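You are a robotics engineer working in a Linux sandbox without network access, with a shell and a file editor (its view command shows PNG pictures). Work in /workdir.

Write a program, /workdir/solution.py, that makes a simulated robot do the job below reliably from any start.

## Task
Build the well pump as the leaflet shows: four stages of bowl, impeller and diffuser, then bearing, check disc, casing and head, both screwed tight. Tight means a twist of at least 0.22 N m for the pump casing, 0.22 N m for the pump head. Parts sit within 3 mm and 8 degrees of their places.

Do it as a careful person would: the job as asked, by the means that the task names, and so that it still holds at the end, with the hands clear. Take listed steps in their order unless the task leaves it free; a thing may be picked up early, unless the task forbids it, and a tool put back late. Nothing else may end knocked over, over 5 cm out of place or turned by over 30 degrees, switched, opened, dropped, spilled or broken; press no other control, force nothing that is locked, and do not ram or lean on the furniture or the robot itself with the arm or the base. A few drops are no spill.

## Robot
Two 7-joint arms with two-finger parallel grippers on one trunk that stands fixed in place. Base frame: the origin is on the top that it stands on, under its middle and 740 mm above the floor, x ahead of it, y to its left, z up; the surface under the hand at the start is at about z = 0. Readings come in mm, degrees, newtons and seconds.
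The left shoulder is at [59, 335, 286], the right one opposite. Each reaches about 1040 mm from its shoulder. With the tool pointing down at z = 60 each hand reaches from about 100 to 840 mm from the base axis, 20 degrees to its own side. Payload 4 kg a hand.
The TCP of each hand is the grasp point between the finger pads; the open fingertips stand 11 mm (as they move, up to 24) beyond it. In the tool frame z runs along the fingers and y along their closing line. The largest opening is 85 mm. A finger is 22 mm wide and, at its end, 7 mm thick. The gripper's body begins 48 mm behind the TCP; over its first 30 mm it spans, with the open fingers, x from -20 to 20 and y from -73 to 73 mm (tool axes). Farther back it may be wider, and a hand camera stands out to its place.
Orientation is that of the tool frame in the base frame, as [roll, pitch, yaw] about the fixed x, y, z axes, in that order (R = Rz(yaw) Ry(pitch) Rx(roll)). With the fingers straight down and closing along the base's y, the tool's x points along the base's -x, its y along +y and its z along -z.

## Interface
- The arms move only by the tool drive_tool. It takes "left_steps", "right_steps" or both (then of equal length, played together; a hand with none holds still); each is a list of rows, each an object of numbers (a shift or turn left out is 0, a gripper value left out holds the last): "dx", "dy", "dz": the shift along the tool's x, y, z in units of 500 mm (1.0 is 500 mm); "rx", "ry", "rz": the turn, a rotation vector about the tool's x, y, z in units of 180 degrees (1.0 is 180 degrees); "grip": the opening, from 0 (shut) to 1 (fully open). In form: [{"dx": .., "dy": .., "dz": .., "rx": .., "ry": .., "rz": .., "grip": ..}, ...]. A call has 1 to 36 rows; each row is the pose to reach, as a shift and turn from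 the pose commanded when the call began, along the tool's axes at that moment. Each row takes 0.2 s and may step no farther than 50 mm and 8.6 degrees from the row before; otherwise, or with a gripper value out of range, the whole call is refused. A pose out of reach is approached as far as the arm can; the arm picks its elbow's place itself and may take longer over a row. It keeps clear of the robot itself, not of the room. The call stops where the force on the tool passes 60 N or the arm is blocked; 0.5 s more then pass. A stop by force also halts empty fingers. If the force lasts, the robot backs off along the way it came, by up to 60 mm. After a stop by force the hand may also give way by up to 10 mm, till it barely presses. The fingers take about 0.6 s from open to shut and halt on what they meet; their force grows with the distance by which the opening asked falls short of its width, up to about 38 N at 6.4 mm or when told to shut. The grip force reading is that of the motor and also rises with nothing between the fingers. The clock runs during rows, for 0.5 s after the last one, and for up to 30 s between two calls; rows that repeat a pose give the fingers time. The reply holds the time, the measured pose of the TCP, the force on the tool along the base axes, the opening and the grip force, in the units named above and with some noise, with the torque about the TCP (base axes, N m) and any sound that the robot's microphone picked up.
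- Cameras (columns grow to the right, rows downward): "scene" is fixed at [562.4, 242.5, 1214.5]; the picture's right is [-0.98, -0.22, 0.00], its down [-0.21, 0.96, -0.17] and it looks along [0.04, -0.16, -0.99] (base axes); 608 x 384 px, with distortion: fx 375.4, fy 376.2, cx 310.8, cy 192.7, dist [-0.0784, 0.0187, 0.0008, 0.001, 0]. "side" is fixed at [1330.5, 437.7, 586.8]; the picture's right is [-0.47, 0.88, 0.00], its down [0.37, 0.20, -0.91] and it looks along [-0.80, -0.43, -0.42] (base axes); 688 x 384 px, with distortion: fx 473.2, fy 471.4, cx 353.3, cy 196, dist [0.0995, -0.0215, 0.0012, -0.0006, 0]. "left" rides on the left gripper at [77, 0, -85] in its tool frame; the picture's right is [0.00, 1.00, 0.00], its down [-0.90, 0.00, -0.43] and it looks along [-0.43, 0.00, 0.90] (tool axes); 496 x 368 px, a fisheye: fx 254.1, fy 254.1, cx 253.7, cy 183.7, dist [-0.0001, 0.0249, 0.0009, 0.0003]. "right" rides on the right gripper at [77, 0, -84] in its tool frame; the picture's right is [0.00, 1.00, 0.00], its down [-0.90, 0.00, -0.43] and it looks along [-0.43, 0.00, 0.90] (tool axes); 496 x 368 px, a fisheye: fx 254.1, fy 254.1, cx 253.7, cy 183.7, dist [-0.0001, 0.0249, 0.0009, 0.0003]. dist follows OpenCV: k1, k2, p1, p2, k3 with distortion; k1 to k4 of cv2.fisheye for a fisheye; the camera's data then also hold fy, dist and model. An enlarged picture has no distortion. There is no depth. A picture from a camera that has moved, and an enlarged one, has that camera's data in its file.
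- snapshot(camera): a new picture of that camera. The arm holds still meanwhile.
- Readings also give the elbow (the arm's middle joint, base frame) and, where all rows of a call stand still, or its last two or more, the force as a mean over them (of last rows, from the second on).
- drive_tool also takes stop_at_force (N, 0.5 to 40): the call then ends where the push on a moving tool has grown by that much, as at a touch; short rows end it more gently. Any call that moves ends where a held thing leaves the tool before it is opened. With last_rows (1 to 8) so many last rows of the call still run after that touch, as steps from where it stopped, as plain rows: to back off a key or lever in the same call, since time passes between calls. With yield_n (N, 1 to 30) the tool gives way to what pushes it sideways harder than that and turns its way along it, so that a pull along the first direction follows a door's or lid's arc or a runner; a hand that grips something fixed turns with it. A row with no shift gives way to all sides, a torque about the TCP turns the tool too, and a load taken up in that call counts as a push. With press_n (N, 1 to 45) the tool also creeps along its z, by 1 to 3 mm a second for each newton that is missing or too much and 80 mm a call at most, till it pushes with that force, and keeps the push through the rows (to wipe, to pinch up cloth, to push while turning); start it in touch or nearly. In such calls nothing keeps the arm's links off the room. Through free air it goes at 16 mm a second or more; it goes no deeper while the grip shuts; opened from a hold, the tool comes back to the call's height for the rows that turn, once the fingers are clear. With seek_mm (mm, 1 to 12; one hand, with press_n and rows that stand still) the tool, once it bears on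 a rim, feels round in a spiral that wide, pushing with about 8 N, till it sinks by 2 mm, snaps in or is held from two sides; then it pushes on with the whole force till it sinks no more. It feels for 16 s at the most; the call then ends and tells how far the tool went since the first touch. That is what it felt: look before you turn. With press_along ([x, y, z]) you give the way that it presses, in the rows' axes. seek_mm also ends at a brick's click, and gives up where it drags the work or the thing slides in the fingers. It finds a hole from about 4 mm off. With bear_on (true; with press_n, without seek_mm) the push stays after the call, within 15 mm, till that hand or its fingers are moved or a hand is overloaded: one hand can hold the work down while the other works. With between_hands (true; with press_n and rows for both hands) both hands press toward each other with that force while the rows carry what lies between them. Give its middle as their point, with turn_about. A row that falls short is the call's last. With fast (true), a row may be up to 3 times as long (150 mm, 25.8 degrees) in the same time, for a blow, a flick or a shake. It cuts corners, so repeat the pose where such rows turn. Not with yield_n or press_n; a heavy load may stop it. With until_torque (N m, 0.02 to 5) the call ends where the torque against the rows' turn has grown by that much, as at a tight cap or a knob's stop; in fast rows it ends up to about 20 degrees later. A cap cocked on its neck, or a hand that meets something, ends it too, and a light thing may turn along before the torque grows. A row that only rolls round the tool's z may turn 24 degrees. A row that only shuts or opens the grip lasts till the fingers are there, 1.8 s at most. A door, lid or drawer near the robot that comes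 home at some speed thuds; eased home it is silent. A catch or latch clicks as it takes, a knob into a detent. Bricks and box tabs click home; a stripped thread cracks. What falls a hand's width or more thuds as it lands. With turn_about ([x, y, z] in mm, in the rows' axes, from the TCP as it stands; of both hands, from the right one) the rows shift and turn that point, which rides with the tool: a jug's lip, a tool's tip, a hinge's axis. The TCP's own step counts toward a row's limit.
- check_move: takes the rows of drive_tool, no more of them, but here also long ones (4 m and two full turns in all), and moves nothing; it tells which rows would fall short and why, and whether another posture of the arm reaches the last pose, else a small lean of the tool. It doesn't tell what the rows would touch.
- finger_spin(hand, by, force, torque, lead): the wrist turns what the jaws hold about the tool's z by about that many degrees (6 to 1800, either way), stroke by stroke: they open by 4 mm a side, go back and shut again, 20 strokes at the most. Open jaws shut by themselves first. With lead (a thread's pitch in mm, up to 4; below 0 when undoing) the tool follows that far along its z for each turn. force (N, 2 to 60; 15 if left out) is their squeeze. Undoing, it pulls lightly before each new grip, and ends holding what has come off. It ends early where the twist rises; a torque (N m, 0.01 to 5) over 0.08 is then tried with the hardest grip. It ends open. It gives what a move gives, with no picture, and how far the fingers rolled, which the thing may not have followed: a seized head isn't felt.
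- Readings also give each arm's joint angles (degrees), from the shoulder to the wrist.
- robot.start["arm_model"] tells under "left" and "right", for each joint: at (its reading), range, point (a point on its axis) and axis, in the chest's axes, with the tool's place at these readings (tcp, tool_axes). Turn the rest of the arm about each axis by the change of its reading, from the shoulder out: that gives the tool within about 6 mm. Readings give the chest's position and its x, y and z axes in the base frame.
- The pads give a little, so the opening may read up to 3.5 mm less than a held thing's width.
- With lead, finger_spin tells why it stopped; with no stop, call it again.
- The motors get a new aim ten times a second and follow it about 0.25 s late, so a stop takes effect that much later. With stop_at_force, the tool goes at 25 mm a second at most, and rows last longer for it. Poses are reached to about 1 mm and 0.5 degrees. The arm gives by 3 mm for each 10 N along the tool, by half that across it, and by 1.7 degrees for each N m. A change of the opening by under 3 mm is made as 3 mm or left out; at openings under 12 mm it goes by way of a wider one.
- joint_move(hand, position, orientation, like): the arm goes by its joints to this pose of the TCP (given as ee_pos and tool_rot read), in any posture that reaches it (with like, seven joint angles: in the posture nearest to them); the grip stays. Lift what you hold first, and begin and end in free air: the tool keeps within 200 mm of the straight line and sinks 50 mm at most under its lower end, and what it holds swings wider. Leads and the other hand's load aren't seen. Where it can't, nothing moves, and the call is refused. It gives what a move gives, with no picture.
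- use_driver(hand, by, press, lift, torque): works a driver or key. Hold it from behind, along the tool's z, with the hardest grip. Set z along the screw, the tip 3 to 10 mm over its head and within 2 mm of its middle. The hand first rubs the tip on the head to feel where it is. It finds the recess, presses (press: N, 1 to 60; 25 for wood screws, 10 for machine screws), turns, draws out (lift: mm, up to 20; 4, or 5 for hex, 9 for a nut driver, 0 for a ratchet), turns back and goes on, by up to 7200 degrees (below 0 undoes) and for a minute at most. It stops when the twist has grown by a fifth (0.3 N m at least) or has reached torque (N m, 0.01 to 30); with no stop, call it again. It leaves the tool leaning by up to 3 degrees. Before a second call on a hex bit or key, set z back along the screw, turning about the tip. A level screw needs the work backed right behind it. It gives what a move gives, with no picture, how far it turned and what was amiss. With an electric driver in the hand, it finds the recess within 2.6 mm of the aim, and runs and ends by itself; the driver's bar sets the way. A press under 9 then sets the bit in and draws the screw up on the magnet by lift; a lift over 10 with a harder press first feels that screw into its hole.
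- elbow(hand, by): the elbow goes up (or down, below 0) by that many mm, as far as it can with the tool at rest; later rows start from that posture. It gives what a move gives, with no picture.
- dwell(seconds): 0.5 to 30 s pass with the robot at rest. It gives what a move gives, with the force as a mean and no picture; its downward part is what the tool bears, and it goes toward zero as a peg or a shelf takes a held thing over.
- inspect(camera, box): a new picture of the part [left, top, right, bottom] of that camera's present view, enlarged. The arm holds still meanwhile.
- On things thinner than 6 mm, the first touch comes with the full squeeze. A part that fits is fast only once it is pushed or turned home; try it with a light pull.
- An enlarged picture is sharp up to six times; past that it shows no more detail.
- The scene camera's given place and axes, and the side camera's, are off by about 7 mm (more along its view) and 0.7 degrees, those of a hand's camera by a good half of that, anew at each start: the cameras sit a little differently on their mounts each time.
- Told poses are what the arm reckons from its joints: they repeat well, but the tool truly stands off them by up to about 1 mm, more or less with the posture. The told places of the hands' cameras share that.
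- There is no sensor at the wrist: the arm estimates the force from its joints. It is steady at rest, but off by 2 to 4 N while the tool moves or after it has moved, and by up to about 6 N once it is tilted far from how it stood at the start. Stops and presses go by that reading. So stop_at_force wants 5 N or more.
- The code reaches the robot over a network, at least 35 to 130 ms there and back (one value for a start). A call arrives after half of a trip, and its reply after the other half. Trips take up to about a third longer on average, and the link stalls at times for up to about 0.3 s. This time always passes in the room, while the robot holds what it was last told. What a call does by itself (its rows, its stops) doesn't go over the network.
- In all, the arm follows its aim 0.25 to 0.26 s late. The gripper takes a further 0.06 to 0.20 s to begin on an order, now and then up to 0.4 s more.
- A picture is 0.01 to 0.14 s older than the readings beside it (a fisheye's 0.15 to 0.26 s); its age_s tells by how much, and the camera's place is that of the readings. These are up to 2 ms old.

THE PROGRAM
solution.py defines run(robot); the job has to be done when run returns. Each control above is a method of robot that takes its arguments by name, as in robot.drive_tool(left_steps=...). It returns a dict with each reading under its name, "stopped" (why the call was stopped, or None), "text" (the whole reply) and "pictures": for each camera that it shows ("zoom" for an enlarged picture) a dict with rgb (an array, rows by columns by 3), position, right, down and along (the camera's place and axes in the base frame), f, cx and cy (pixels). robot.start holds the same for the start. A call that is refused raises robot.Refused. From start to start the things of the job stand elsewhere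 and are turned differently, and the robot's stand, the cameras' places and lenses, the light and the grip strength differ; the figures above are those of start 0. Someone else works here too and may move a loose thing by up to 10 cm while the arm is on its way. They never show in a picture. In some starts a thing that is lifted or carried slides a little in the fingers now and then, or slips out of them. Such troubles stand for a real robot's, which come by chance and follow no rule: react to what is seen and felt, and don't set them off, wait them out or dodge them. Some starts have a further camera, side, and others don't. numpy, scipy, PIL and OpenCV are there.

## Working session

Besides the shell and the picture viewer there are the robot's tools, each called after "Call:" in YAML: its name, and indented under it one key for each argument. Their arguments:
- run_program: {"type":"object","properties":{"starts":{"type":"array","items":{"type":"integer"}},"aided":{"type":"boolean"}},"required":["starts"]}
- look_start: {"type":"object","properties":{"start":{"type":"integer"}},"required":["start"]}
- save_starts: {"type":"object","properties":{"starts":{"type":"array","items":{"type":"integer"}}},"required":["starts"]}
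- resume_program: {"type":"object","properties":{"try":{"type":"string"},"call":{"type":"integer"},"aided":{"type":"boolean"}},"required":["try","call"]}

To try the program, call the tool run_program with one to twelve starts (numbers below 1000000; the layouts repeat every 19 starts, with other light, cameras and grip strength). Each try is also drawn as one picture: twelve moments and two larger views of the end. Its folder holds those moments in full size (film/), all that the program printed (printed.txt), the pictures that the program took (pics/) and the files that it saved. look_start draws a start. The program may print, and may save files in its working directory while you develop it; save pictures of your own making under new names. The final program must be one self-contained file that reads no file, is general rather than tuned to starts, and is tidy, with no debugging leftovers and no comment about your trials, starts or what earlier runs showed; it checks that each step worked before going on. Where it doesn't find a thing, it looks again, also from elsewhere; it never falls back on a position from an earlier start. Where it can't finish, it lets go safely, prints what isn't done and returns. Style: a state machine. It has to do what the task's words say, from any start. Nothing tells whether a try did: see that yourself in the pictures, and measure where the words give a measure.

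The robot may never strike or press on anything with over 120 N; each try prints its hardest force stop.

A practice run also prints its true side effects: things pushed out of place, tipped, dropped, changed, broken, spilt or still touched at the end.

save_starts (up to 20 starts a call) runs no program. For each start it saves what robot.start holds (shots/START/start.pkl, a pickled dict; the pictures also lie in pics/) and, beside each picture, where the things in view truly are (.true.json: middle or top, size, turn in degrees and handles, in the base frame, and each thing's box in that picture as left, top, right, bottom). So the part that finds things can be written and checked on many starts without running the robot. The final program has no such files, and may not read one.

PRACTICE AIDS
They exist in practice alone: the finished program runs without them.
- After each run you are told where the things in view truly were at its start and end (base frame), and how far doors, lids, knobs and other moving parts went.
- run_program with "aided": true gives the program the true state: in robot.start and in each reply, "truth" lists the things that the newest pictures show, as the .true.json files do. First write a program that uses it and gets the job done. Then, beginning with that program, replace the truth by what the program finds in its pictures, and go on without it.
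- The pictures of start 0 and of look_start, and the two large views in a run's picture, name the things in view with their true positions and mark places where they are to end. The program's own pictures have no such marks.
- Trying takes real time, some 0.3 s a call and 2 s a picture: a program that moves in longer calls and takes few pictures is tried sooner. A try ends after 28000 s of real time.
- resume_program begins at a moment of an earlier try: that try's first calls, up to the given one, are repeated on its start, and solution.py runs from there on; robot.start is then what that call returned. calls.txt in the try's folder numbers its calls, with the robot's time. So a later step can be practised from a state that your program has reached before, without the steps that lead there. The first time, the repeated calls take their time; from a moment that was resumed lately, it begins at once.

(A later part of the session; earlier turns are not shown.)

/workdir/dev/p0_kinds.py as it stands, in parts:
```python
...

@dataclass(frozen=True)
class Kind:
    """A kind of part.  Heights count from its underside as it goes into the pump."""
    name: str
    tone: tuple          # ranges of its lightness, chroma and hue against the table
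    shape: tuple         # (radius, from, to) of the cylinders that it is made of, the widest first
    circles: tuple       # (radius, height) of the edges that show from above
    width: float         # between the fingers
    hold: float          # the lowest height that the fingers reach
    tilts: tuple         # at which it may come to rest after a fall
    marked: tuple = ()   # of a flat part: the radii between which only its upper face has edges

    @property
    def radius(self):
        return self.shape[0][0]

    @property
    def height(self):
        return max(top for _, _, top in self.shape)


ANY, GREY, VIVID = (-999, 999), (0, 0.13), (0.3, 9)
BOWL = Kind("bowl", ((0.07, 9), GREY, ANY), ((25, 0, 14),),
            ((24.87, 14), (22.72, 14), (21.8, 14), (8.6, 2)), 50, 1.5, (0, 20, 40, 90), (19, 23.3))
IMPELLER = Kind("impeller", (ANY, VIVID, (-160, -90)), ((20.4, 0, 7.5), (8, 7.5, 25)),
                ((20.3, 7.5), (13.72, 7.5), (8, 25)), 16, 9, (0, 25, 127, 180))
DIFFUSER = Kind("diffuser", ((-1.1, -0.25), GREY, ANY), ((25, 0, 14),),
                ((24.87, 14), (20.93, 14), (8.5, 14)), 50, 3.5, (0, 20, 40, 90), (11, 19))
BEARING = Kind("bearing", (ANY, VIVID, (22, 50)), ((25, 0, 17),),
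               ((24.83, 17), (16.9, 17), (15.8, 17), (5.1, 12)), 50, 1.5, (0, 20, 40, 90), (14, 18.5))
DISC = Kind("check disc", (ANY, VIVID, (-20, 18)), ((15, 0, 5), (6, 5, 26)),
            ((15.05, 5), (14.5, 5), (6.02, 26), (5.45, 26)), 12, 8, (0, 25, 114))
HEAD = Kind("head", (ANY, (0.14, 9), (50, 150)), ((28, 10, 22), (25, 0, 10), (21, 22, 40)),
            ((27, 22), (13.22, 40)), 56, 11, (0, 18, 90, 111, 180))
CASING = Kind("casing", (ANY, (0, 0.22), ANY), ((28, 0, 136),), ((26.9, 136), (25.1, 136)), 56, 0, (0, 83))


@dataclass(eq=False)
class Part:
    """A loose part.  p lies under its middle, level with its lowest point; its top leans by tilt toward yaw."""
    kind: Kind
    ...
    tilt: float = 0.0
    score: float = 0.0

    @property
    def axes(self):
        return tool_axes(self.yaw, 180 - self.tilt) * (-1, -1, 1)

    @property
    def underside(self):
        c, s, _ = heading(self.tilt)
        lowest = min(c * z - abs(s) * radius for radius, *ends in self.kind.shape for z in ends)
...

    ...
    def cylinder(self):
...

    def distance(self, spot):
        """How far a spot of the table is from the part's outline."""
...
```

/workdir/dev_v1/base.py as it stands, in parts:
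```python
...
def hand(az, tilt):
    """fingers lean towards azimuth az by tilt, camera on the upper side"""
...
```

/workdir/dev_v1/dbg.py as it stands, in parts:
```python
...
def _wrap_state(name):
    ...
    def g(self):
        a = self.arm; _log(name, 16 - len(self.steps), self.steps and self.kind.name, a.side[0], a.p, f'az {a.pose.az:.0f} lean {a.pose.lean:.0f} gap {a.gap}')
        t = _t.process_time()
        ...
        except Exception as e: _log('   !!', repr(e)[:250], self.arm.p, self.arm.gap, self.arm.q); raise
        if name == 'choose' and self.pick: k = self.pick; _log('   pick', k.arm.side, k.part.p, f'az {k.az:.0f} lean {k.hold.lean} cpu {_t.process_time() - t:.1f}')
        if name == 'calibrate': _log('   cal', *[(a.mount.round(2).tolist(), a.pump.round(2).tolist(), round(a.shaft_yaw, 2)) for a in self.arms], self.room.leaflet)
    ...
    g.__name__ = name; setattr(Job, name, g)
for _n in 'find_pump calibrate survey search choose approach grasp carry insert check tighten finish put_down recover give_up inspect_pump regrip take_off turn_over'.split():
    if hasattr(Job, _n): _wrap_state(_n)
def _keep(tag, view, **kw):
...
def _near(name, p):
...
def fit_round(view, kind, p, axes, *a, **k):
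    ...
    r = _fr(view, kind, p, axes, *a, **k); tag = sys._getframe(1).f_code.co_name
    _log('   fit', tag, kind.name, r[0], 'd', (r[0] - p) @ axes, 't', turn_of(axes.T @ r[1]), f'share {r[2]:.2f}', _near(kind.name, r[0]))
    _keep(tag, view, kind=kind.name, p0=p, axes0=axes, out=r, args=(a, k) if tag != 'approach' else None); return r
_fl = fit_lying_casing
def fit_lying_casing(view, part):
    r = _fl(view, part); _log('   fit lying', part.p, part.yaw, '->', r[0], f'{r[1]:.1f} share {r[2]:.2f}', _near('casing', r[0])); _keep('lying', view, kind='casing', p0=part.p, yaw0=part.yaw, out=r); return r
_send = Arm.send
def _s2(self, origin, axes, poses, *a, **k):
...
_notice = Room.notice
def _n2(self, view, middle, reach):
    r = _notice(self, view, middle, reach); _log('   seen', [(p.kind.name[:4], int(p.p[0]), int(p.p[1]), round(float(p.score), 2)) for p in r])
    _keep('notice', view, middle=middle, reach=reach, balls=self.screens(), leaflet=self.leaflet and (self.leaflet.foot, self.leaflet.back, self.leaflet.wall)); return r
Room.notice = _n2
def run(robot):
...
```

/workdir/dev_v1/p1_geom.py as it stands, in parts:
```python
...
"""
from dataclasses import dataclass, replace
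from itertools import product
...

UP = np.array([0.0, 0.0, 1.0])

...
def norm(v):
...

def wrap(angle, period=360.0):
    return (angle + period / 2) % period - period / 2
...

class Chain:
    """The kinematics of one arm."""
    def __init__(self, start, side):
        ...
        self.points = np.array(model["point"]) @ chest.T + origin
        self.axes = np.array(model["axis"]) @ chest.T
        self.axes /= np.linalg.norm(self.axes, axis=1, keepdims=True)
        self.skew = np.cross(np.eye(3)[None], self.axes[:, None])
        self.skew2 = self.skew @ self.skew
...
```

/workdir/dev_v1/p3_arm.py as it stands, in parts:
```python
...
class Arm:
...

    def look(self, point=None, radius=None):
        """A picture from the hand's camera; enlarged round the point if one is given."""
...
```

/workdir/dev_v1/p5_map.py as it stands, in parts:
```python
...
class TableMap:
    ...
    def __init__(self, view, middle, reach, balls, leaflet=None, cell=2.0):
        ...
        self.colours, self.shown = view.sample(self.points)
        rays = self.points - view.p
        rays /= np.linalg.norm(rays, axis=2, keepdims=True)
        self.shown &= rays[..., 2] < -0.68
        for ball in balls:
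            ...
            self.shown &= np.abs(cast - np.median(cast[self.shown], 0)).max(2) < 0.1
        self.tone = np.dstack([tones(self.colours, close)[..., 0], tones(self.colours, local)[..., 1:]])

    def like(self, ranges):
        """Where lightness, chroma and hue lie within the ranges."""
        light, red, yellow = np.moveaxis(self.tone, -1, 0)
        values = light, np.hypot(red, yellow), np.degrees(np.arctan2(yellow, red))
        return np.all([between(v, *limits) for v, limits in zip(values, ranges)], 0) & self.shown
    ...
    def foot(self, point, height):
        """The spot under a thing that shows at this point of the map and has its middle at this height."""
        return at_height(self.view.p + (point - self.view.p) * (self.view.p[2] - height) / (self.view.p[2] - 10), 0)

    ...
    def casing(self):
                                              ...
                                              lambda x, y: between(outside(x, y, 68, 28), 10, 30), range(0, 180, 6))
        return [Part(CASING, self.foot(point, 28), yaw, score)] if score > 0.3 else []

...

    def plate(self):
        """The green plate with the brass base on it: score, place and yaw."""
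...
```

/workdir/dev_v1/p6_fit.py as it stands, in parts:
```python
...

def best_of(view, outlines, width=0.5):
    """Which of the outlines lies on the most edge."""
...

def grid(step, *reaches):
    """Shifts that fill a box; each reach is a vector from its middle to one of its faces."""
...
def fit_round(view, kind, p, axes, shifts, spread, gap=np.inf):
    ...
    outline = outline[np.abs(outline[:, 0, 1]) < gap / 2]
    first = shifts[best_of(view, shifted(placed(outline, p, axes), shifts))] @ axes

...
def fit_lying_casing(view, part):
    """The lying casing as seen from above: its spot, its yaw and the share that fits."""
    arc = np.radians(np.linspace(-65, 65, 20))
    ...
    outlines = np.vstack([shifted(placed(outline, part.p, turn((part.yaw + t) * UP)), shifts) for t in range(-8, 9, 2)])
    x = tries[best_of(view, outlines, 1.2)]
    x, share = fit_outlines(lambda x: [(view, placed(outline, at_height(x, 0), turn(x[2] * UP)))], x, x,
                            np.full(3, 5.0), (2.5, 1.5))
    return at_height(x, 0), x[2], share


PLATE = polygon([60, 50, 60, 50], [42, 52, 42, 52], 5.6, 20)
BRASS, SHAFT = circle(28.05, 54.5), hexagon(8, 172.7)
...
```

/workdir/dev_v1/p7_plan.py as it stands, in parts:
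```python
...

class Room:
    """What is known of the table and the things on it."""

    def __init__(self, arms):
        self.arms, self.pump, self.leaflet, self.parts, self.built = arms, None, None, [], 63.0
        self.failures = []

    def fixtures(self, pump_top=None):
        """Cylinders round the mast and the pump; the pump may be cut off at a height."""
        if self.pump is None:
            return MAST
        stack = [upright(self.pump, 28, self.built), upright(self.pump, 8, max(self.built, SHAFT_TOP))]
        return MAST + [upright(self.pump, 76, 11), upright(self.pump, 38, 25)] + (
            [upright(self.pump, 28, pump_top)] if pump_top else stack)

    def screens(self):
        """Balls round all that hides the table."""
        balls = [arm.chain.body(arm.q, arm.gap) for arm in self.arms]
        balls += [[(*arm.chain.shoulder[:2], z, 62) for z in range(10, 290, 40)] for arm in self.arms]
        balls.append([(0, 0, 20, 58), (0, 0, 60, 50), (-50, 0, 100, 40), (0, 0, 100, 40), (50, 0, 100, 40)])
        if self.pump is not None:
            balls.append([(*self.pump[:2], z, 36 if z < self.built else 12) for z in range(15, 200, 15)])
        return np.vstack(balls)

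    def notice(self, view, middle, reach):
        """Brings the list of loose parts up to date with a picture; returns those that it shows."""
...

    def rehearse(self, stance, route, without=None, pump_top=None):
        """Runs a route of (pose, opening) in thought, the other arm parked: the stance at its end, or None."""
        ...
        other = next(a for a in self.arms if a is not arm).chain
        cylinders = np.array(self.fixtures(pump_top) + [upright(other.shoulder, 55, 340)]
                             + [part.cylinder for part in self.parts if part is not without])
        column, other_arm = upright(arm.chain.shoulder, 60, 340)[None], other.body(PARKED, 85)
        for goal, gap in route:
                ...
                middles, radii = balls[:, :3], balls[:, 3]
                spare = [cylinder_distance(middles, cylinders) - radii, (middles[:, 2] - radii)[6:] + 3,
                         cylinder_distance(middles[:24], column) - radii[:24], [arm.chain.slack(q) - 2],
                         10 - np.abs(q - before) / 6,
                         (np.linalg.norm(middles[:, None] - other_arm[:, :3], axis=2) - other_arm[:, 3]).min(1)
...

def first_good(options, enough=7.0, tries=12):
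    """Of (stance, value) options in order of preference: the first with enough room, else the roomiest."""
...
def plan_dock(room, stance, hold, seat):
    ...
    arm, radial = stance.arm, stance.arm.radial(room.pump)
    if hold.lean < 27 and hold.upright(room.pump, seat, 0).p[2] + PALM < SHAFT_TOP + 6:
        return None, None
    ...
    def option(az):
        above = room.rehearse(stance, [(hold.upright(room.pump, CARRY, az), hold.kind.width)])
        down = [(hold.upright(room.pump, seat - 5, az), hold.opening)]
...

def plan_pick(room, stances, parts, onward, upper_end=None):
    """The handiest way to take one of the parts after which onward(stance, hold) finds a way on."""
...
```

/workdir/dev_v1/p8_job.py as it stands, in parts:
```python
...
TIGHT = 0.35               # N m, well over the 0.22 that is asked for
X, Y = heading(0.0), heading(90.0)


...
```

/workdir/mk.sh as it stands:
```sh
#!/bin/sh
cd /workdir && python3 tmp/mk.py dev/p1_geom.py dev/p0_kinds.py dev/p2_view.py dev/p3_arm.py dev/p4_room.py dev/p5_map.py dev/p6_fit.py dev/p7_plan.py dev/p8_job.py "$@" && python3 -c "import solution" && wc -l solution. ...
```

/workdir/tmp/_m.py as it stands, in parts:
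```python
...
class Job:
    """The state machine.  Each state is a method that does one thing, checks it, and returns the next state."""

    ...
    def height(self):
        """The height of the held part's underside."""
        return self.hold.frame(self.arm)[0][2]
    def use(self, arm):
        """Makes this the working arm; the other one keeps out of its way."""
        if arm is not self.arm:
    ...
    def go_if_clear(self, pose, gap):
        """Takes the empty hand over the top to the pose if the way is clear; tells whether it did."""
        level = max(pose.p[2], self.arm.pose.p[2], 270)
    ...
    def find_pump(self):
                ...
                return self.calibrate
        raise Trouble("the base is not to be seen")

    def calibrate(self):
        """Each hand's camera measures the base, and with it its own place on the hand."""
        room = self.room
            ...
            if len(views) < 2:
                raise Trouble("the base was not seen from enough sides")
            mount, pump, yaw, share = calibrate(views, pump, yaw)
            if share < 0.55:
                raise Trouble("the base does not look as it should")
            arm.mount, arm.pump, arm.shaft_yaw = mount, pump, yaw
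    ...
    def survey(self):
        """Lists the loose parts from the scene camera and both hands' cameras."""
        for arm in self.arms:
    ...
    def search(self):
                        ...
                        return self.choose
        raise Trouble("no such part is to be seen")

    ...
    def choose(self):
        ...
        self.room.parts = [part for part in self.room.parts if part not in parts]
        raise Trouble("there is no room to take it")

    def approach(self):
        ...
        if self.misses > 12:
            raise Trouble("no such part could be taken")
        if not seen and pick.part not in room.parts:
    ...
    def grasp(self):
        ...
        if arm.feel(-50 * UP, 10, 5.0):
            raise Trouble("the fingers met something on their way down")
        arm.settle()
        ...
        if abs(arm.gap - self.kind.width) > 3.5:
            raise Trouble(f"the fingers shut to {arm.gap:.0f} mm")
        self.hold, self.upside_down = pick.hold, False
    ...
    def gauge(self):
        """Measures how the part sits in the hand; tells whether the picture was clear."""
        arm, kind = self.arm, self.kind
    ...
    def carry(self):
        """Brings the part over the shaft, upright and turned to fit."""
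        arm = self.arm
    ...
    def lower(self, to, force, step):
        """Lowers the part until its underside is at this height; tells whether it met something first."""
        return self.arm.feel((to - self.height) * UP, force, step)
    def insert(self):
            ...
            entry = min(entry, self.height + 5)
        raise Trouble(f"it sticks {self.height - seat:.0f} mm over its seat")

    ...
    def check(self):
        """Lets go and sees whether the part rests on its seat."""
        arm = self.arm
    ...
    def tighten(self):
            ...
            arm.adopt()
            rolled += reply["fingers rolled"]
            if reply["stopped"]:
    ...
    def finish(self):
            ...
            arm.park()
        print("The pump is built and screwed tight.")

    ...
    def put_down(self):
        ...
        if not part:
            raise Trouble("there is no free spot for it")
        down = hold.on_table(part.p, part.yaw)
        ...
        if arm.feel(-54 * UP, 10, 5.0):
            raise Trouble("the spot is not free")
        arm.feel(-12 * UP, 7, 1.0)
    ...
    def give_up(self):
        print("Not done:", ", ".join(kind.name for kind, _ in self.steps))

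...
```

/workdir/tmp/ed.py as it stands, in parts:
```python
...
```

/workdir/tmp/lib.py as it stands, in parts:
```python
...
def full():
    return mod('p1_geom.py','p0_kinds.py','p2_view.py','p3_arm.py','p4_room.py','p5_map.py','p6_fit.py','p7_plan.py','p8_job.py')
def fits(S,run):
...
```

View /workdir/tmp/a.png

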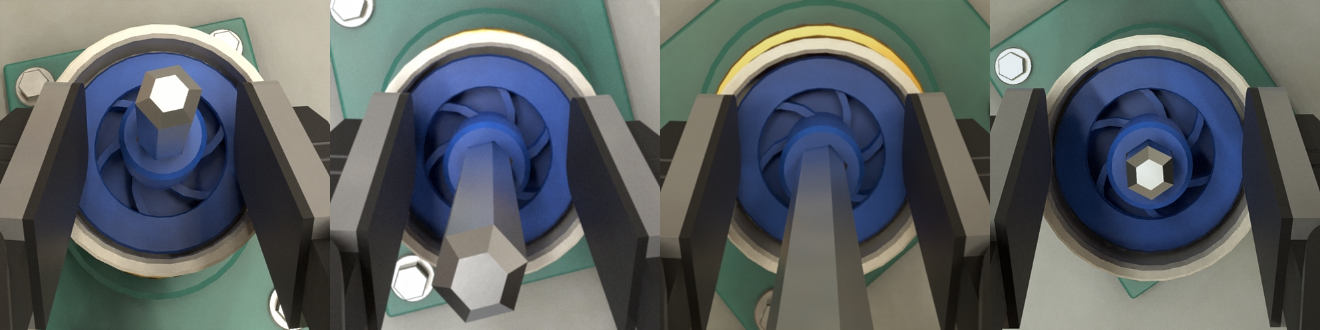

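```bash
cd /workdir && python3 - <<'E'
import sys; sys.path.insert(0,'tmp')
from ed import *
sub('p1_geom.py','''def wrap(''','''def unit(v):
    return v / np.linalg.norm(v, axis=-1, keepdims=True)


def wrap(''',
'''class Chain:''','''def finger_drop(gap, lean):
    """How far the lowest corner of the fingers lies under the TCP."""
    c, s, _ = heading(lean)
    return 11 * abs(s) + finger_tip(gap) * c


class Chain:''',
'''        self.axes = np.array(model["axis"]) @ chest.T
        self.axes /= np.linalg.norm(self.axes, axis=1, keepdims=True)
''','''        self.axes = unit(np.array(model["axis"]) @ chest.T)
''')
cut('p6_fit.py','def best_of(','def grid(','''def contrast(view, outlines, width):
    """For each point of the outlines, how clearly the colours differ this far to its two sides (0 to 1)."""
    inner, outer = (tones(view.sample(outlines[:, :, 0] + outlines[:, :, 1] * side)[0], 128.0)
                    for side in (-width, width))
    return np.minimum(np.linalg.norm(inner - outer, axis=2) / 0.2, 1)


''')
sub('p6_fit.py','first = shifts[best_of(view, shifted(placed(outline, p, axes), shifts))] @ axes','first = shifts[contrast(view, shifted(placed(outline, p, axes), shifts), 0.5).sum(1).argmax()] @ axes',
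'x = tries[best_of(view, outlines, 1.2)]','x = tries[contrast(view, outlines, 1.2).sum(1).argmax()]',
'''PLATE = polygon''','''def silhouette(part, eye):
    """The edges of the part's cylinders that show from this point."""
    eye, edges = (eye - part.underside) @ part.axes, []
    for radius, low, high in part.kind.shape:
        edges += [(point, np.cross(UP, normal)) for z in (low, high) for point, normal in circle(radius, z, int(2 * radius))]
        if norm(eye[:2]) > radius:
            sides = heading(bearing(eye) + np.array([1, -1]) * np.degrees(np.arccos(radius / norm(eye[:2]))))
            edges += [(radius * side + z * UP, UP) for side in sides for z in np.arange(low + 1.5, high, 3)]
    points, tangents = np.moveaxis(np.array(edges), 1, 0)
    rays = unit(eye - points)
    steps = points[:, None] + rays[:, None] * np.arange(1, 40, 3)[:, None]
    solid = np.array([upright((0, 0), radius, high - low) + low * np.eye(8)[2] for radius, low, high in part.kind.shape])
    shown = cylinder_distance(steps.reshape(-1, 3), solid).reshape(len(points), -1).min(1) > -0.05
    return np.stack([points, unit(np.cross(tangents, rays))], 1)[shown]


def fit_fallen(view, part, reach):
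    """The part in whichever posture fits best within the reach, scored by the share of its edges that show."""
    shifts, found = grid(2.5, reach * X, reach * Y), []

    def at(x):
        return Part(part.kind, x[:3], x[3], x[4])

    def in_place(outline, part):
        return placed(outline, part.underside, part.axes)

    for tilt in part.kind.tilts:
        tries = []
        for yaw in range(0, 360 if tilt % 180 else 1, 15):
            guess = Part(part.kind, at_height(part.p, 0), yaw, tilt)
            scores = (contrast(view, shifted(in_place(silhouette(guess, view.p), guess), shifts), 2.0) - 0.6).sum(1)
            tries.append((scores.max(), *(guess.p + shifts[scores.argmax()]), yaw, tilt))
        x = expected = np.array(max(tries)[1:])
        for near in (3.0, 2.0, 1.2):
            outline = silhouette(at(x), view.p)
            x, _ = fit_outlines(lambda x: [(view, in_place(outline, at(x)))], x, expected,
                                np.array([20, 20, 6, 30, 10 if tilt % 180 else 0.05]), (near,))
        clear = contrast(view, in_place(outline, at(x))[None], 0.6)
        found.append(((clear - 0.6).sum(), replace(at(x), score=clear.mean())))
    return max(found, key=lambda fit: fit[0])[1]


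def shows_top(view, part):
    """Whether the face of a flat part that looks up is its upper one, which is not plain."""
    x, y = np.meshgrid(*[np.arange(-25, 25, 0.25)] * 2)
    colours, _ = view.sample(part.underside + np.dstack([x, y, 0 * x + part.kind.height]) @ part.axes.T)
    slope = np.gradient(cv2.GaussianBlur(tones(colours, 128.0), (0, 0), 1.2), 0.25, axis=(0, 1))
    return np.percentile(np.linalg.norm(slope, axis=(0, 3))[between(np.hypot(x, y), *part.kind.marked)], 85) > 0.1


PLATE = polygon''')
sub('p1_geom.py','UP = np.array([0.0, 0.0, 1.0])','X, Y, UP = np.eye(3)')
sub('p8_job.py','X, Y = heading(0.0), heading(90.0)\n','')
E
cat > tmp/w7.py <<'E'
import sys,time; sys.path.insert(0,'tmp')
from lib import *
S=full(); K=kinds(S); ims=[]; rng=np.random.default_rng(0)
for s in (10,11,12,13):
    for d in fits(S,f'021_start{s}'):
        if d['tag']=='drop' and d['kind']!='casing':
            v=view(S,d); k=K[d['kind']]; c=S.at_height(d['t']['centre'],0); t0=time.time()
            f=S.fit_fallen(v,S.Part(k,c+np.append(rng.uniform(-12,12,2),0)),20)
            top=S.shows_top(v,f) if k.marked else ''
            txt=f"{d['kind'][:4]} {d['t']['tilt']}>{f.tilt:.0f} {f.score:.2f}"
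            if d['t']['tilt'] or abs(f.tilt)>5 or f.score<.75 or abs(f.p[2])>3:
                print(s,d['call'],txt,f.p-c,top,f'{time.time()-t0:.1f}s')
                im=dots(v,S.placed(S.silhouette(f,v.p),f.underside,f.axes)[:,0]); ims.append(label(cv2.resize(im,(280,280)),txt))
sheet(ims,5)
E
python3 tmp/w7.py
```

```text
10 291 bear 0>7 1.00 [ 0.9 -1.4 -2.3] True 0.7s
10 313 bowl 161>10 0.95 [ 0.6 -0.7  4.6] False 0.6s
10 332 diff 180>7 1.00 [ 0.4 -1.5 -2.3] False 0.6s
10 441 head 111>108 0.81 [ 0.9 -1.4 -4.1]  1.6s
10 463 bowl 180>7 1.00 [ 0.4 -0.6 -1.9] False 0.6s
10 505 impe 0>11 0.96 [-2.2 -2.1 -1.8]  0.5s
11 48 bowl 0>7 1.00 [-0.7  1.2 -1.8] True 0.7s
11 111 chec 114>119 0.89 [-0.9  1.6 -4.7]  0.4s
11 295 bear 0>7 1.00 [ 1.   0.6 -2.1] True 0.7s
11 315 bowl 0>6 1.00 [ 0.6  1.  -1.4] True 0.6s
11 355 impe 127>128 0.81 [ 0.6  1.6 -1.5]  0.6s
12 50 bowl 0>7 1.00 [-0.7  0.1 -1.9] True 0.7s
12 72 impe 0>6 0.93 [-0.2  1.1 -1.6]  0.5s
12 108 chec 114>116 0.91 [-1.3  0.5 -6. ]  0.4s
12 130 head 112>108 0.79 [-1.5 -0.1 -3.6]  1.6s
12 169 bowl 22>10 0.97 [-0.3  1.4  3.4] True 0.6s
12 215 impe 0>7 0.93 [-1.7  0.7 -1.4]  0.5s
12 266 impe 0>7 0.94 [-1.7  1.   0.1]  0.5s
13 52 bowl 0>7 1.00 [ 0.4 -1.1 -2.3] True 0.6s
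13 72 impe 0>7 0.93 [-0.1  0.3 -1.3]  0.5s
13 120 bear 0>7 1.00 [ 1.3 -0.2 -1.3] True 0.7s
13 140 bowl 0>7 1.00 [ 0.9 -1.2 -2.6] True 0.7s
13 246 diff 180>7 0.96 [-0.1 -0.1 -4. ] False 0.7s
13 286 bear 0>7 1.00 [ 1.7 -1.5 -1.7] True 0.7s
13 306 bowl 0>23 0.96 [ 0.1 -0.6 -9.3] True 0.6s
13 326 diff 180>6 0.95 [ 0.3 -0.4 -2.6] False 0.6s
13 348 impe 127>128 0.85 [ 1.6 -1.  -1.8]  0.5s
13 418 impe 0>7 0.95 [-0.3 -0.5 -1.1]  0.5s
13 435 diff 0>24 0.71 [  2.4  -4.5 -11.2] True 0.7s
13 457 chec 0>20 0.80 [ 1.3 -4.5 -2.8]  0.4s
13 502 bear 0>7 1.00 [ 0.5 -1.5 -1.8] True 0.6s
13 551 impe 0>14 0.92 [ 1.4  0.8 -2.5]  0.5s
```

View /workdir/tmp/a.png

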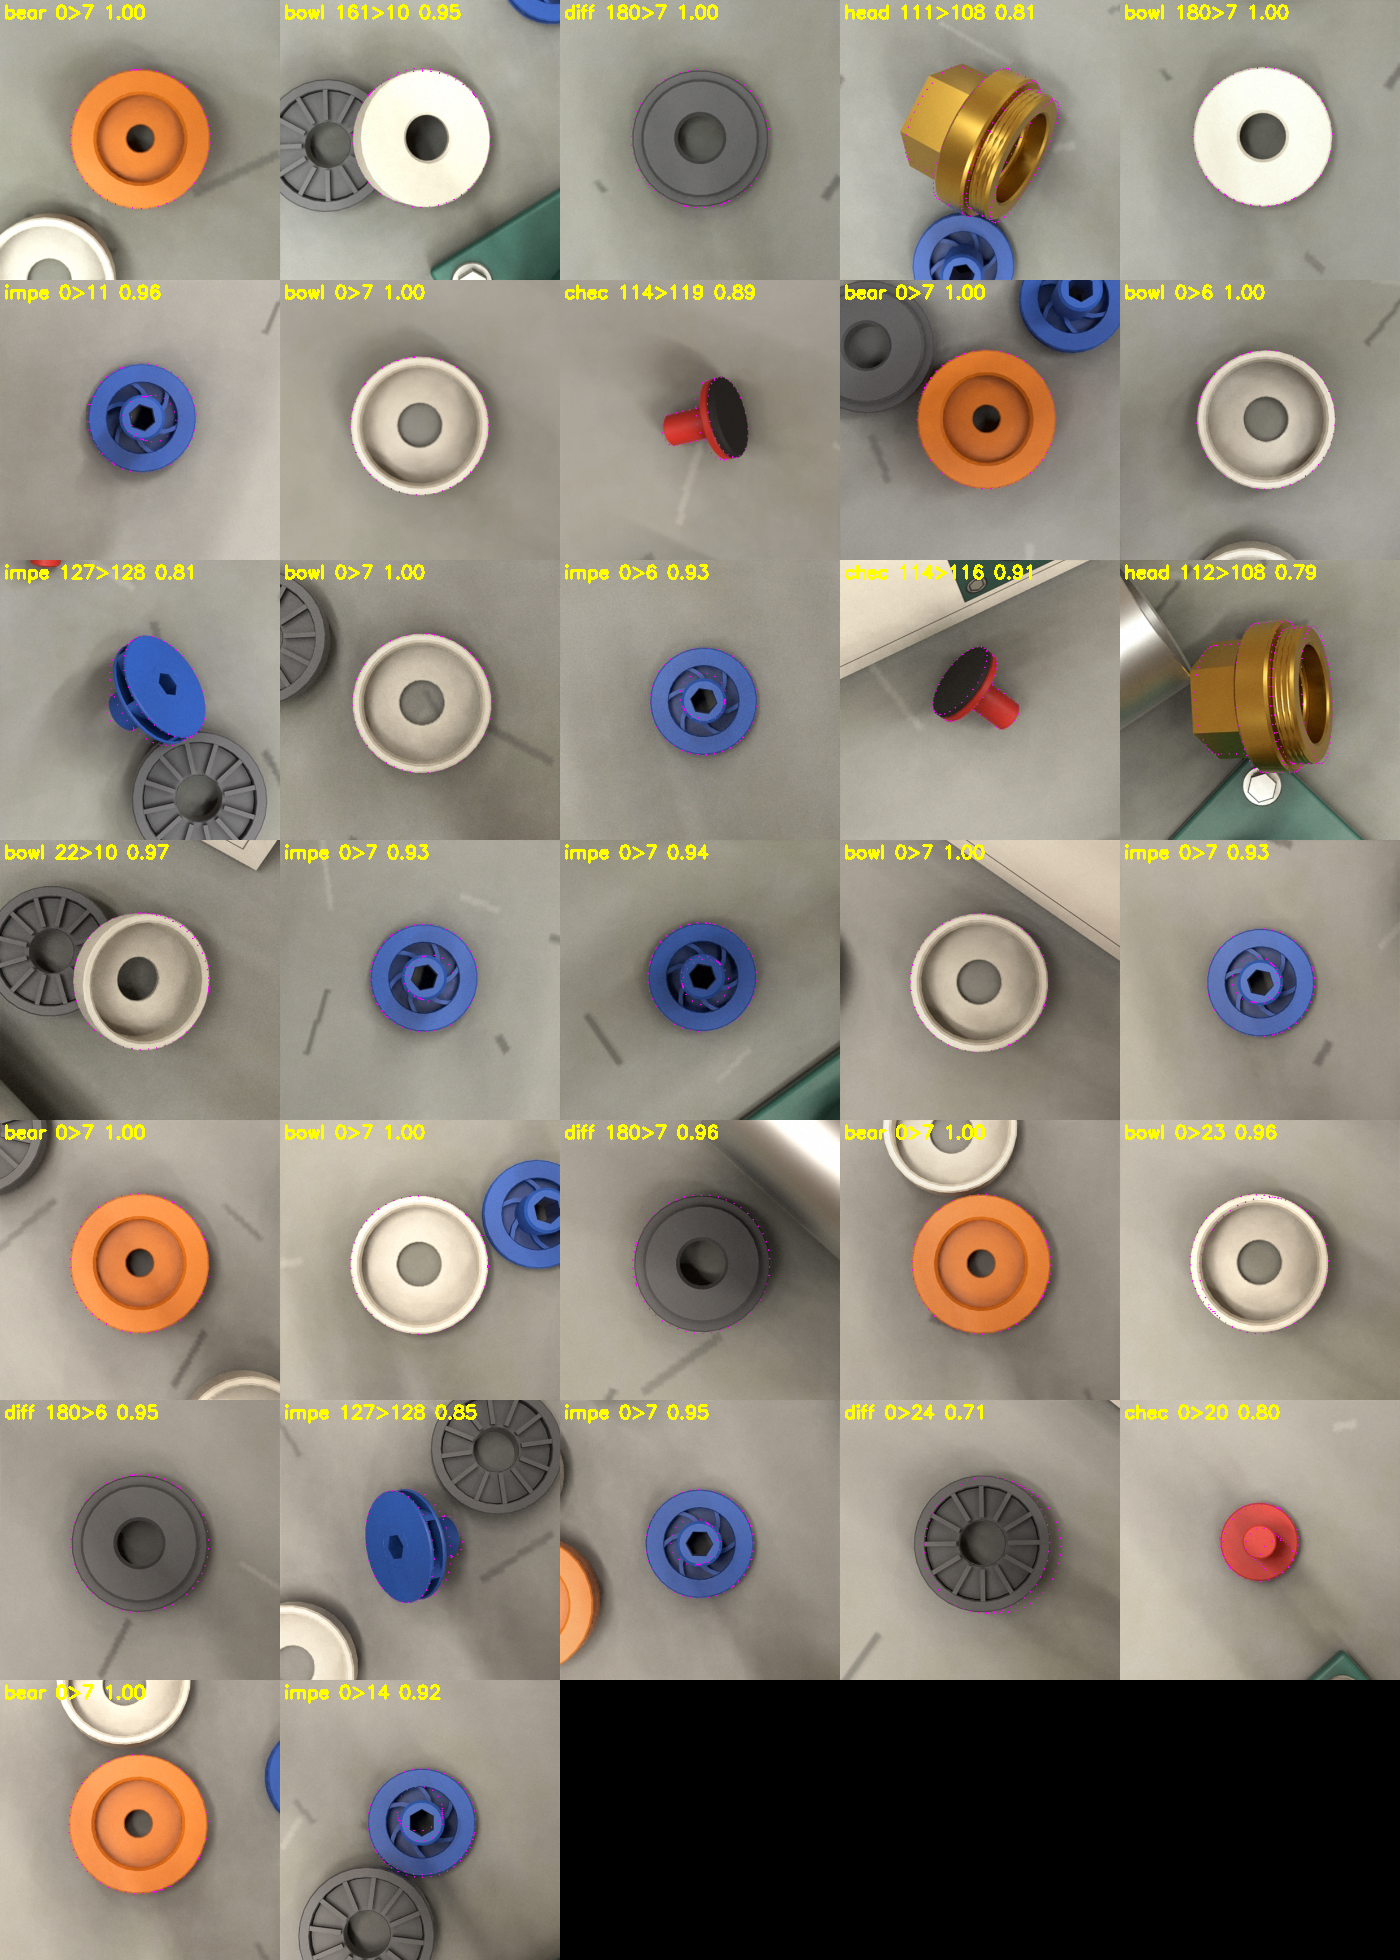

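```bash
cd /workdir && python3 - <<'E'
import sys; sys.path.insert(0,'tmp')
from ed import *
cut('p6_fit.py','def fit_fallen(','def shows_top(','''def fit_tilted(view, part, shifts):
    """The part at about its tilt, tried at the shifts and all yaws; scored by the share of its edges that show."""
    kind, tries, is_level = part.kind, [], part.tilt % 180 == 0
    for yaw in range(0, 1 if is_level else 360, 15):
        guess = replace(part, yaw=yaw)
        scores = contrast(view, shifted(guess.placed(silhouette(guess, view.p)), shifts), 2.0).mean(1)
        tries.append((scores.max(), *(part.p + shifts[scores.argmax()]), yaw, part.tilt))
    x = expected = np.array(max(tries)[1:])
    for reach in (3.0, 2.0, 1.2):
        outline = silhouette(Part(kind, x[:3], *x[3:]), view.p)
        x, _ = fit_outlines(lambda x: [(view, Part(kind, x[:3], *x[3:]).placed(outline))], x, expected,
                            np.array([20, 20, 6, 30, 0.05 if is_level else 10]), (reach,))
    part = Part(kind, x[:3], *x[3:])
    return replace(part, score=contrast(view, part.placed(outline)[None], 0.6).mean())


def fit_posture(view, part, reach):
    """How the part lies.  One that is nearly level counts as level, and as raised if it leans on something."""
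    kind, shifts = part.kind, grid(2.0, reach * X, reach * Y)
    fits = [fit_tilted(view, Part(kind, at_height(part.p, 0), 0.0, tilt), shifts) for tilt in kind.tilts]
    best = max(fits, key=lambda fit: fit.score + (0.08 if fit is fits[0] else 0))
    if abs(wrap(best.tilt, 180)) > 45:
        if kind.marked and abs(wrap(best.yaw - part.yaw)) > 90:
            best = replace(best, yaw=best.yaw + 180, tilt=180 - best.tilt)
        return replace(best, p=at_height(best.p, best.p[2] if best.p[2] > 5 else 0))
    raised = best.cylinder[2] - kind.height / 2
    upturned = best.tilt > 90 or kind.marked and not shows_top(view, best)
    return replace(best, p=at_height(best.p, raised - 2 if raised > 5 else 0), tilt=180 * bool(upturned))


''')
sub('p0_kinds.py','''    def distance(self, spot):''','''    def placed(self, outline):
        return placed(outline, self.underside, self.axes)

    def distance(self, spot):''')
E
cat > tmp/w8.py <<'E'
import sys,time,os; sys.path.insert(0,'tmp')
from lib import *
S=full(); K=kinds(S); rng=np.random.default_rng(0); R={}
for run in sorted(os.listdir('runs')):
    if run[:3] not in ('020','021'): continue
    for d in fits(S,run):
        if d['tag']=='approach' and run[:3]=='020' or d['tag']=='drop' and d['kind']!='casing':
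            v=view(S,d); k=K[d['kind']]; c=S.at_height(d['t']['centre'] if 't' in d else d['out'][0],0); tt=d['t']['tilt'] if 't' in d else 0
            f=S.fit_posture(v,S.Part(k,c+np.append(rng.uniform(-8,8,2),0)),16)
            if tt or f.tilt or f.p[2] or S.norm(f.p-c)>2.5: print(run,d['call'],k.name,tt,'>',round(f.tilt),round(f.score,2),f.p-c,d['out'][2] if 'out' in d else '')
            if 'out' in d: R.setdefault(k.name,[]).append((S.norm(f.p-c),f.score*100))
for k,v in R.items(): print(k,len(v),np.percentile(v,[0,50,100],axis=0).T.tolist().__repr__()[:0],np.percentile(v,[0,50,100],axis=0).T.ravel())
E
python3 tmp/w8.py
```

```text
020_start17 156 diffuser 0 > 0 0.72 [ 0.7 -1.5  5.1] 0.85
020_start18 540 head 0 > 180 0.73 [ 2.1 -1.5  0. ] 0.6916666666666667
020_start8 87 diffuser 0 > 0 0.66 [ 1.1 -1.1  4.2] 0.8611111111111112
020_start8 298 diffuser 0 > 0 0.73 [ 1.7 -1.4  7.8] 0.8944444444444445
021_start10 313 bowl 161 > 180 0.99 [ 0.2 -1.3  4.9] 
021_start10 332 diffuser 180 > 180 0.98 [ 0.4 -1.   0. ] 
021_start10 441 head 111 > 108 0.77 [ 1.1 -1.3  0. ] 
021_start10 463 bowl 180 > 180 1.0 [ 0.5 -0.1  0. ] 
021_start11 111 check disc 114 > 119 0.89 [-0.9  1.6  0. ] 
021_start11 355 impeller 127 > 128 0.81 [0.6 1.6 0. ] 
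021_start12 108 check disc 114 > 116 0.91 [-1.3  0.5  0. ] 
021_start12 130 head 112 > 108 0.78 [-1.5 -0.1  0. ] 
021_start12 169 bowl 22 > 0 1.0 [-0.6  1.6  5.1] 
021_start13 246 diffuser 180 > 180 0.94 [ 0.6 -0.5  0. ] 
021_start13 326 diffuser 180 > 180 0.9 [-0.1 -0.6  0. ] 
021_start13 348 impeller 127 > 128 0.85 [ 1.6 -1.   0. ] 
021_start13 435 diffuser 0 > 0 0.6 [ 2.6 -4.5  0. ] 
bowl 33  [  0.    0.    0.1 100.  100.  100. ]
impeller 34  [  0.    0.    0.2  96.7  99.6 100. ]
diffuser 33  [  0.    0.5   8.1  62.4  82.3 100. ]
bearing 8  [  0.    0.    0.1 100.  100.  100. ]
check disc 8  [ 0.   0.1  0.6 95.7 98.5 99.5]
head 8  [ 0.1  0.4  2.6 69.2 74.7 81.7]
```

```bash
cd /workdir && python3 - <<'E'
import sys; sys.path.insert(0,'tmp')
from ed import *
cut('p6_fit.py','def fit_posture(','def shows_top(','''def fit_posture(view, part, reach):
    """Where and how the part lies, with the share of its edges that fit as its score.

    One that is nearly level counts as level, and as raised if it leans on something.
    """
    kind, spot = part.kind, at_height(part.p, 0)
    fits = []
    if kind is not CASING:
        p, _, share = fit_round(view, kind, spot, np.eye(3), grid(0.7, reach * X, reach * Y), (20, 20, 0.05, 0.05, 0.05))
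        fits.append(Part(kind, at_height(p, 0), score=share))
    if not fits or share < 0.85:
        fits += [fit_tilted(view, Part(kind, spot, 0.0, tilt), grid(2.0, reach * X, reach * Y)) for tilt in kind.tilts]
    best = max(fits, key=lambda fit: fit.score + (0.05 if fit is fits[0] else 0))
    if abs(best.tilt) > 45:
        if kind.shape[1:] == () and abs(wrap(best.yaw - part.yaw)) > 90:
            best = replace(best, yaw=best.yaw + 180, tilt=180 - best.tilt)
        return replace(best, p=at_height(best.p, best.p[2] if best.p[2] > 5 else 0))
    raised = best.cylinder[2] - kind.height / 2
    upturned = bool(kind.marked) and not shows_top(view, best)
    return replace(best, p=at_height(best.p, raised - 2 if raised > 5 else 0), tilt=180 * upturned)


''')
sub('p6_fit.py','0 * x + part.kind.height])','0 * x + part.kind.circles[0][1]])','"""Whether the face of a flat part that looks up is its upper one, which is not plain."""','"""Whether the face that looks up is the part\'s upper one, which is not plain."""')
sub('p0_kinds.py','(0, 25, 127, 180))','(0, 25, 127), (11, 16))','(0, 18, 90, 111, 180)','(0, 18, 90, 111)',"# of a flat part: the radii between","# the radii between")
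s=open('dev/p0_kinds.py').read().replace('(0, 20, 40, 90)','(0, 20, 90)'); open('dev/p0_kinds.py','w').write(s)
E
python3 tmp/w8.py
```

```text
021_start10 313 bowl 161 > 180 0.99 [ 0.2 -1.3  4.9] 
021_start10 332 diffuser 180 > 180 0.98 [ 0.4 -1.   0. ] 
021_start10 441 head 111 > 108 0.77 [ 1.1 -1.3  0. ] 
021_start10 463 bowl 180 > 180 1.0 [ 0.5 -0.1  0. ] 
021_start11 111 check disc 114 > 119 0.89 [-0.9  1.6  0. ] 
021_start11 355 impeller 127 > 128 0.81 [0.6 1.6 0. ] 
021_start12 108 check disc 114 > 116 0.91 [-1.3  0.5  0. ] 
021_start12 130 head 112 > 108 0.78 [-1.5 -0.1  0. ] 
021_start12 169 bowl 22 > 0 1.0 [-0.6  1.6  5.1] 
021_start13 246 diffuser 180 > 180 0.94 [ 0.6 -0.5  0. ] 
021_start13 326 diffuser 180 > 180 0.93 [-0.7 -0.4  0. ] 
021_start13 348 impeller 127 > 128 0.85 [ 1.6 -1.   0. ] 
bowl 33  [  0.    0.    0.   96.2  98.8 100. ]
impeller 34  [  0.    0.    0.   88.9  96.4 100. ]
diffuser 33  [ 0.   0.   1.  78.3 87.6 98.3]
bearing 8  [ 0.   0.   0.  92.5 97.3 98.8]
check disc 8  [ 0.   0.1  0.6 95.7 98.5 99.5]
head 8  [ 0.   0.   0.4 70.  82.1 86.7]
```

```bash
cd /workdir && python3 - <<'E'
import sys; sys.path.insert(0,'tmp')
from ed import *
sub('p0_kinds.py','((26.9, 136), (25.1, 136)), 56, 0, (0, 83))','((26.9, 136), (25.1, 136)), 56, 0, (0,))',
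'''    score: float = 0.0

''','''    score: float = 0.0
    measured: bool = False

    @property
    def is_fallen(self):
        """Whether it has to be set straight before it can be taken to the pump."""
        return self.kind is not CASING and bool(self.tilt or self.p[2])

''')
sub('p1_geom.py','from dataclasses import','from contextlib import suppress\nfrom dataclasses import')
cut('p6_fit.py','def fit_posture(','def shows_top(','''def fit_posture(view, part):
    """Where and how the part lies, with the share of its edges that fit as its score.

    One that is nearly level counts as level, and as raised if it leans on something.
    """
    kind, spot = part.kind, at_height(part.p, 0)
    if kind is CASING:
        fits, reach = [fit_lying_casing(view, part)], 60
    else:
        p, _, share = fit_round(view, kind, spot, np.eye(3), grid(0.7, 18 * X, 18 * Y), (20, 20, 0.05, 0.05, 0.05))
        fits, reach = [Part(kind, at_height(p, 0), score=share)], 18
    if fits[0].score < 0.85:
        fits += [fit_tilted(view, Part(kind, spot, 0.0, tilt), grid(2.0, reach * X, reach * Y)) for tilt in kind.tilts]
    best = max(fits, key=lambda fit: fit.score + (0.05 if fit is fits[0] else 0))
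    if abs(best.tilt) < 45:
        upturned = bool(kind.marked) and not shows_top(view, best)
        best = replace(best, p=at_height(best.p, best.cylinder[2] - kind.height / 2), tilt=180 * upturned)
    elif len(kind.shape) == 1 and abs(wrap(best.yaw - part.yaw)) > 90:
        best = replace(best, yaw=best.yaw + 180, tilt=180 - best.tilt)
    return replace(best, p=at_height(best.p, best.p[2] if best.p[2] > 4.5 else 0), measured=True)


''')
sub('p6_fit.py','"""The lying casing as seen from above: its spot, its yaw and the share that fits."""','"""The casing as it shows from above if it lies on the table."""',
'    return at_height(x, 0), x[2], share\n\n\ndef silh','    return Part(CASING, at_height(x, 0), x[2], 90, share)\n\n\ndef silh')
sub('p5_map.py','Part(CASING, self.foot(point, 28), yaw, score)','Part(CASING, self.foot(point, 28), yaw, 90, score)',
'''        rays = self.points - view.p
        rays /= np.linalg.norm(rays, axis=2, keepdims=True)
''','''        rays = unit(self.points - view.p)
''',
'''        self.tone = np.dstack([tones(self.colours, close)[..., 0], tones(self.colours, local)[..., 1:]])

    def like(self, ranges):
        """Where lightness, chroma and hue lie within the ranges."""
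        light, red, yellow = np.moveaxis(self.tone, -1, 0)
''','''        self.broad_tone = tones(self.colours, local)
        self.tone = np.dstack([tones(self.colours, close)[..., 0], self.broad_tone[..., 1:]])

    def like(self, ranges, broad=False):
        """Where lightness, chroma and hue lie within the ranges; lightness against the near or the broad surroundings."""
        light, red, yellow = np.moveaxis(self.broad_tone if broad else self.tone, -1, 0)
''',
'''    def plate(self):''','''    def traces(self, kind, known):
        """Patches of the kind's tone outside the known cylinders: maybe such a part, in an unusual posture."""
        mask = self.like(kind.tone, broad=True)
        if kind is CASING:
            mask &= np.abs(self.broad_tone[..., 0]) > 0.2
        mask = cv2.morphologyEx(mask.astype(np.uint8), cv2.MORPH_OPEN, np.ones((3, 3))) > 0
        for height in (10, 25):
            mask[mask] = cylinder_distance(self.foot(self.points[mask], height) + height * UP, known) > 6
        r, found = kind.radius, []
        score = self.match(mask, r + 30, lambda x, y: np.hypot(x, y) < r, lambda x, y: between(np.hypot(x, y), r + 15, r + 28))
        while score.max() > 0.2 and len(found) < 2:
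            point = self.points.reshape(-1, 3)[score.argmax()]
            found.append(Part(kind, self.foot(point, 0.6 * kind.height), score=score.max() / 3))
            score[self.near(point, 3 * r)] = 0
        return found

    def plate(self):''',
'''        return at_height(self.view.p + (point - self.view.p) * (self.view.p[2] - height) / (self.view.p[2] - 10), 0)''',
'''        return (self.view.p + (point - self.view.p) * (self.view.p[2] - height) / (self.view.p[2] - 10)) * (1, 1, 0)''')

cut('p7_plan.py','@dataclass(frozen=True)\nclass Hold','@dataclass(frozen=True)\nclass Stance','''@dataclass(frozen=True)
class Hold:
    """How a part sits in the hand."""
    kind: Kind
    offset: np.ndarray   # the middle of its underside in the tool frame
    lean: float          # of the tool when the part is upright
    width: float         # between the fingers
    lay_leans: tuple     # of the tool when the part is set down, the best first
    docks: bool = True   # whether it can go onto the pump like this
    twist: float = 0.0   # the turn of its bore against the tool's az

    @classmethod
    def on(cls, kind, lean):
        """The hold for putting a part on the pump."""
        if kind is CASING:
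            return cls(kind, 5 * UP - kind.height / 2 * tool_axes(0, lean)[2], lean, kind.width, (lean - 90,))
        c, s, _ = heading(lean)
        tcp = np.array([11 * c - finger_tip(kind.width) * s - 3, 0, finger_drop(kind.width, lean) + kind.hold])
        return cls(kind, -tcp @ tool_axes(0, lean), lean, kind.width, (lean,))

    @classmethod
    def across(cls, kind, tilt, lean):
        """The hold on the widest band of a fallen part, for turning it upright or by a right angle at least."""
        part, axes, (radius, low, high) = Part(kind, 0 * UP, 0.0, tilt), tool_axes(0, lean), kind.shape[0]
        tcp = part.underside + part.axes[:, 2] * (low + high) / 2 - (finger_tip(2 * radius) - 10) * axes[:, 2]
        tcp[2] = max(tcp[2], finger_drop(2 * radius, lean) + 1.5)
        ends = dict.fromkeys(float(np.clip(lean + tilt, *limits)) for limits in ((-46, 72), (-40, 64), (-32, 56)))
        return cls(kind, (part.underside - tcp) @ axes, lean + tilt, 2 * radius,
                   tuple(end for end in ends if abs(end - lean) >= min(abs(tilt) - 15, 90)), docks=False)

    @property
    def opening(self):
        return self.width + 12

    def upright(self, spot, height, az):
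        """The hand's pose with the part upright, its underside at this height over the spot."""
        return Pose(at_height(spot, height) - tool_axes(az, self.lean) @ self.offset, az, self.lean)

    def on_table(self, spot, az, lean):
        """The hand's pose with the part over the spot, as low as it and the fingers can go."""
        p = Part(self.kind, spot, az, self.lean - lean).underside - tool_axes(az, lean) @ self.offset
        return Pose(at_height(p, max(p[2], spot[2] + finger_drop(self.width, lean) + 1)), az, lean)

    def aloft(self, pose):
        """The pose raised, if need be, until the part would clear the pump."""
        return pose.raised_to(max(pose.p[2], self.upright(pose.p, CARRY, 0).p[2] if self.docks else CARRY + 45))

    def frame(self, arm):
        """Where the part is now, and its axes."""
        return arm.p + arm.axes @ self.offset, arm.axes @ tool_axes(0, self.lean).T


''')
cut('p7_plan.py','class Room:','    def screens(self)','''class Room:
    """What is known of the table and the things on it."""

    def __init__(self, arms):
        self.arms, self.parts, self.leaflet = arms, [], None
        self.pump, self.plate_yaw, self.built = None, 0.0, 63.0
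        self.failures = []   # (spot, az) of looks and grasps that came to nothing

    def cylinders(self, without=None, pump_top=None):
        """Cylinders round the mast, the loose parts and the pump, which may be cut off at a height."""
        stack = [(28, pump_top)] if pump_top else [(28, self.built), (8, max(self.built, SHAFT_TOP))]
        return (MAST + [upright(self.pump, *size) for size in [(34, 25)] + stack]
                + [part.cylinder for part in self.parts if part is not without])

    def plate_distance(self, points):
        """How far the points are from the pump's plate with the bolts in its corners."""
        x, y, z = ((points - self.pump) @ tool_axes(self.plate_yaw, 180)).T
        plate, bolts = (outside(x, y, 60, 50), z - 6), (np.hypot(np.abs(x) - 48, np.abs(y) - 38) - 8, z - 11)
        return np.min([np.hypot(np.maximum(out, 0), np.maximum(up, 0)) for out, up in (plate, bolts)], 0)

    def failures_at(self, part):
        return [az for spot, az in self.failures if norm((spot - part.p)[:2]) < 25]

''')
cut('p7_plan.py','    def notice(self','    def rehearse(','''    def notice(self, view, middle, reach, missing=None):
        """Brings the list of loose parts up to date with a picture, and looks hard for a kind that is missing."""
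        table = TableMap(view, middle, reach, self.screens(), self.leaflet)
        table.shown &= table.points[..., 0] > -20
        self.parts = [old for old in self.parts if not table.bare(old)]
        for new in table.parts():
            same = [old for old in self.parts if new.distance(old.p) < (10 if new.kind is old.kind else -5)]
            if norm(new.p - self.pump) > 45 and not any(old.measured and norm(old.p - new.p) < 18 for old in same):
                self.parts = [old for old in self.parts if old not in same] + [new]
        if missing:
            self.parts += table.traces(missing, np.array(self.cylinders()))

    def is_free(self, part):
        """Whether there is room for the part at its spot, and for the fingers round it."""
        middle, axis, (radius, half) = np.split(part.cylinder, [3, 6])
        points = middle + np.linspace(-half, half, 5)[:, None] * axis
        others = self.cylinders() + [upright(self.pump, 78, 11)] + [upright(arm.chain.shoulder, 90, 340) for arm in self.arms]
        return (cylinder_distance(points, np.array(others)).min() > radius + 20
                and not (self.leaflet and self.leaflet.distance(points).min() < radius + 30))

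''')
sub('p7_plan.py','''        cylinders = np.array(self.fixtures(pump_top) + [upright(other.shoulder, 55, 340)]
                             + [part.cylinder for part in self.parts if part is not without])
''','''        cylinders = np.array(self.cylinders(without, pump_top) + [upright(other.shoulder, 55, 340)])
''','''                spare = [cylinder_distance(middles, cylinders) - radii, (middles[:, 2] - radii)[6:] + 3,
''','''                spare = [cylinder_distance(middles, cylinders) - radii, (middles[:, 2] - radii)[6:] + 3,
                         self.plate_distance(middles) - radii,
''')
cut('p7_plan.py','@dataclass(frozen=True)\nclass Pick','def first_good','''@dataclass(frozen=True)
class Pick:
    """A way to take a part from the table."""
    arm: Arm
    part: Part
    hold: Hold
    az: float
    lean: float

    @property
    def grasp(self):
        return self.hold.on_table(self.part.p, self.az, self.lean)

    @property
    def depth(self):
        """The last stretch of the way down, which the hand goes by feel."""
        return 100.0 if self.part.kind is CASING and not self.part.tilt else 50.0

    @property
    def lookout(self):
        if self.part.kind is CASING or self.part.is_fallen:
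            return self.arm.lookout(self.part, self.az)
        return self.grasp.raised_to(HOVER)

    def approach(self, start):
        """The way from the start to where the camera sees the part."""
        if norm((start.p - self.lookout.p)[:2]) < 40 and start.p[2] < CARRY and abs(start.az - self.az) < 10:
            return [self.lookout]
        return [self.hold.aloft(start), self.hold.aloft(self.lookout), self.lookout]

    def descent(self):
        return [self.grasp.raised_to(max(HOVER, self.grasp.p[2] + self.depth + 20)), self.grasp]


''')
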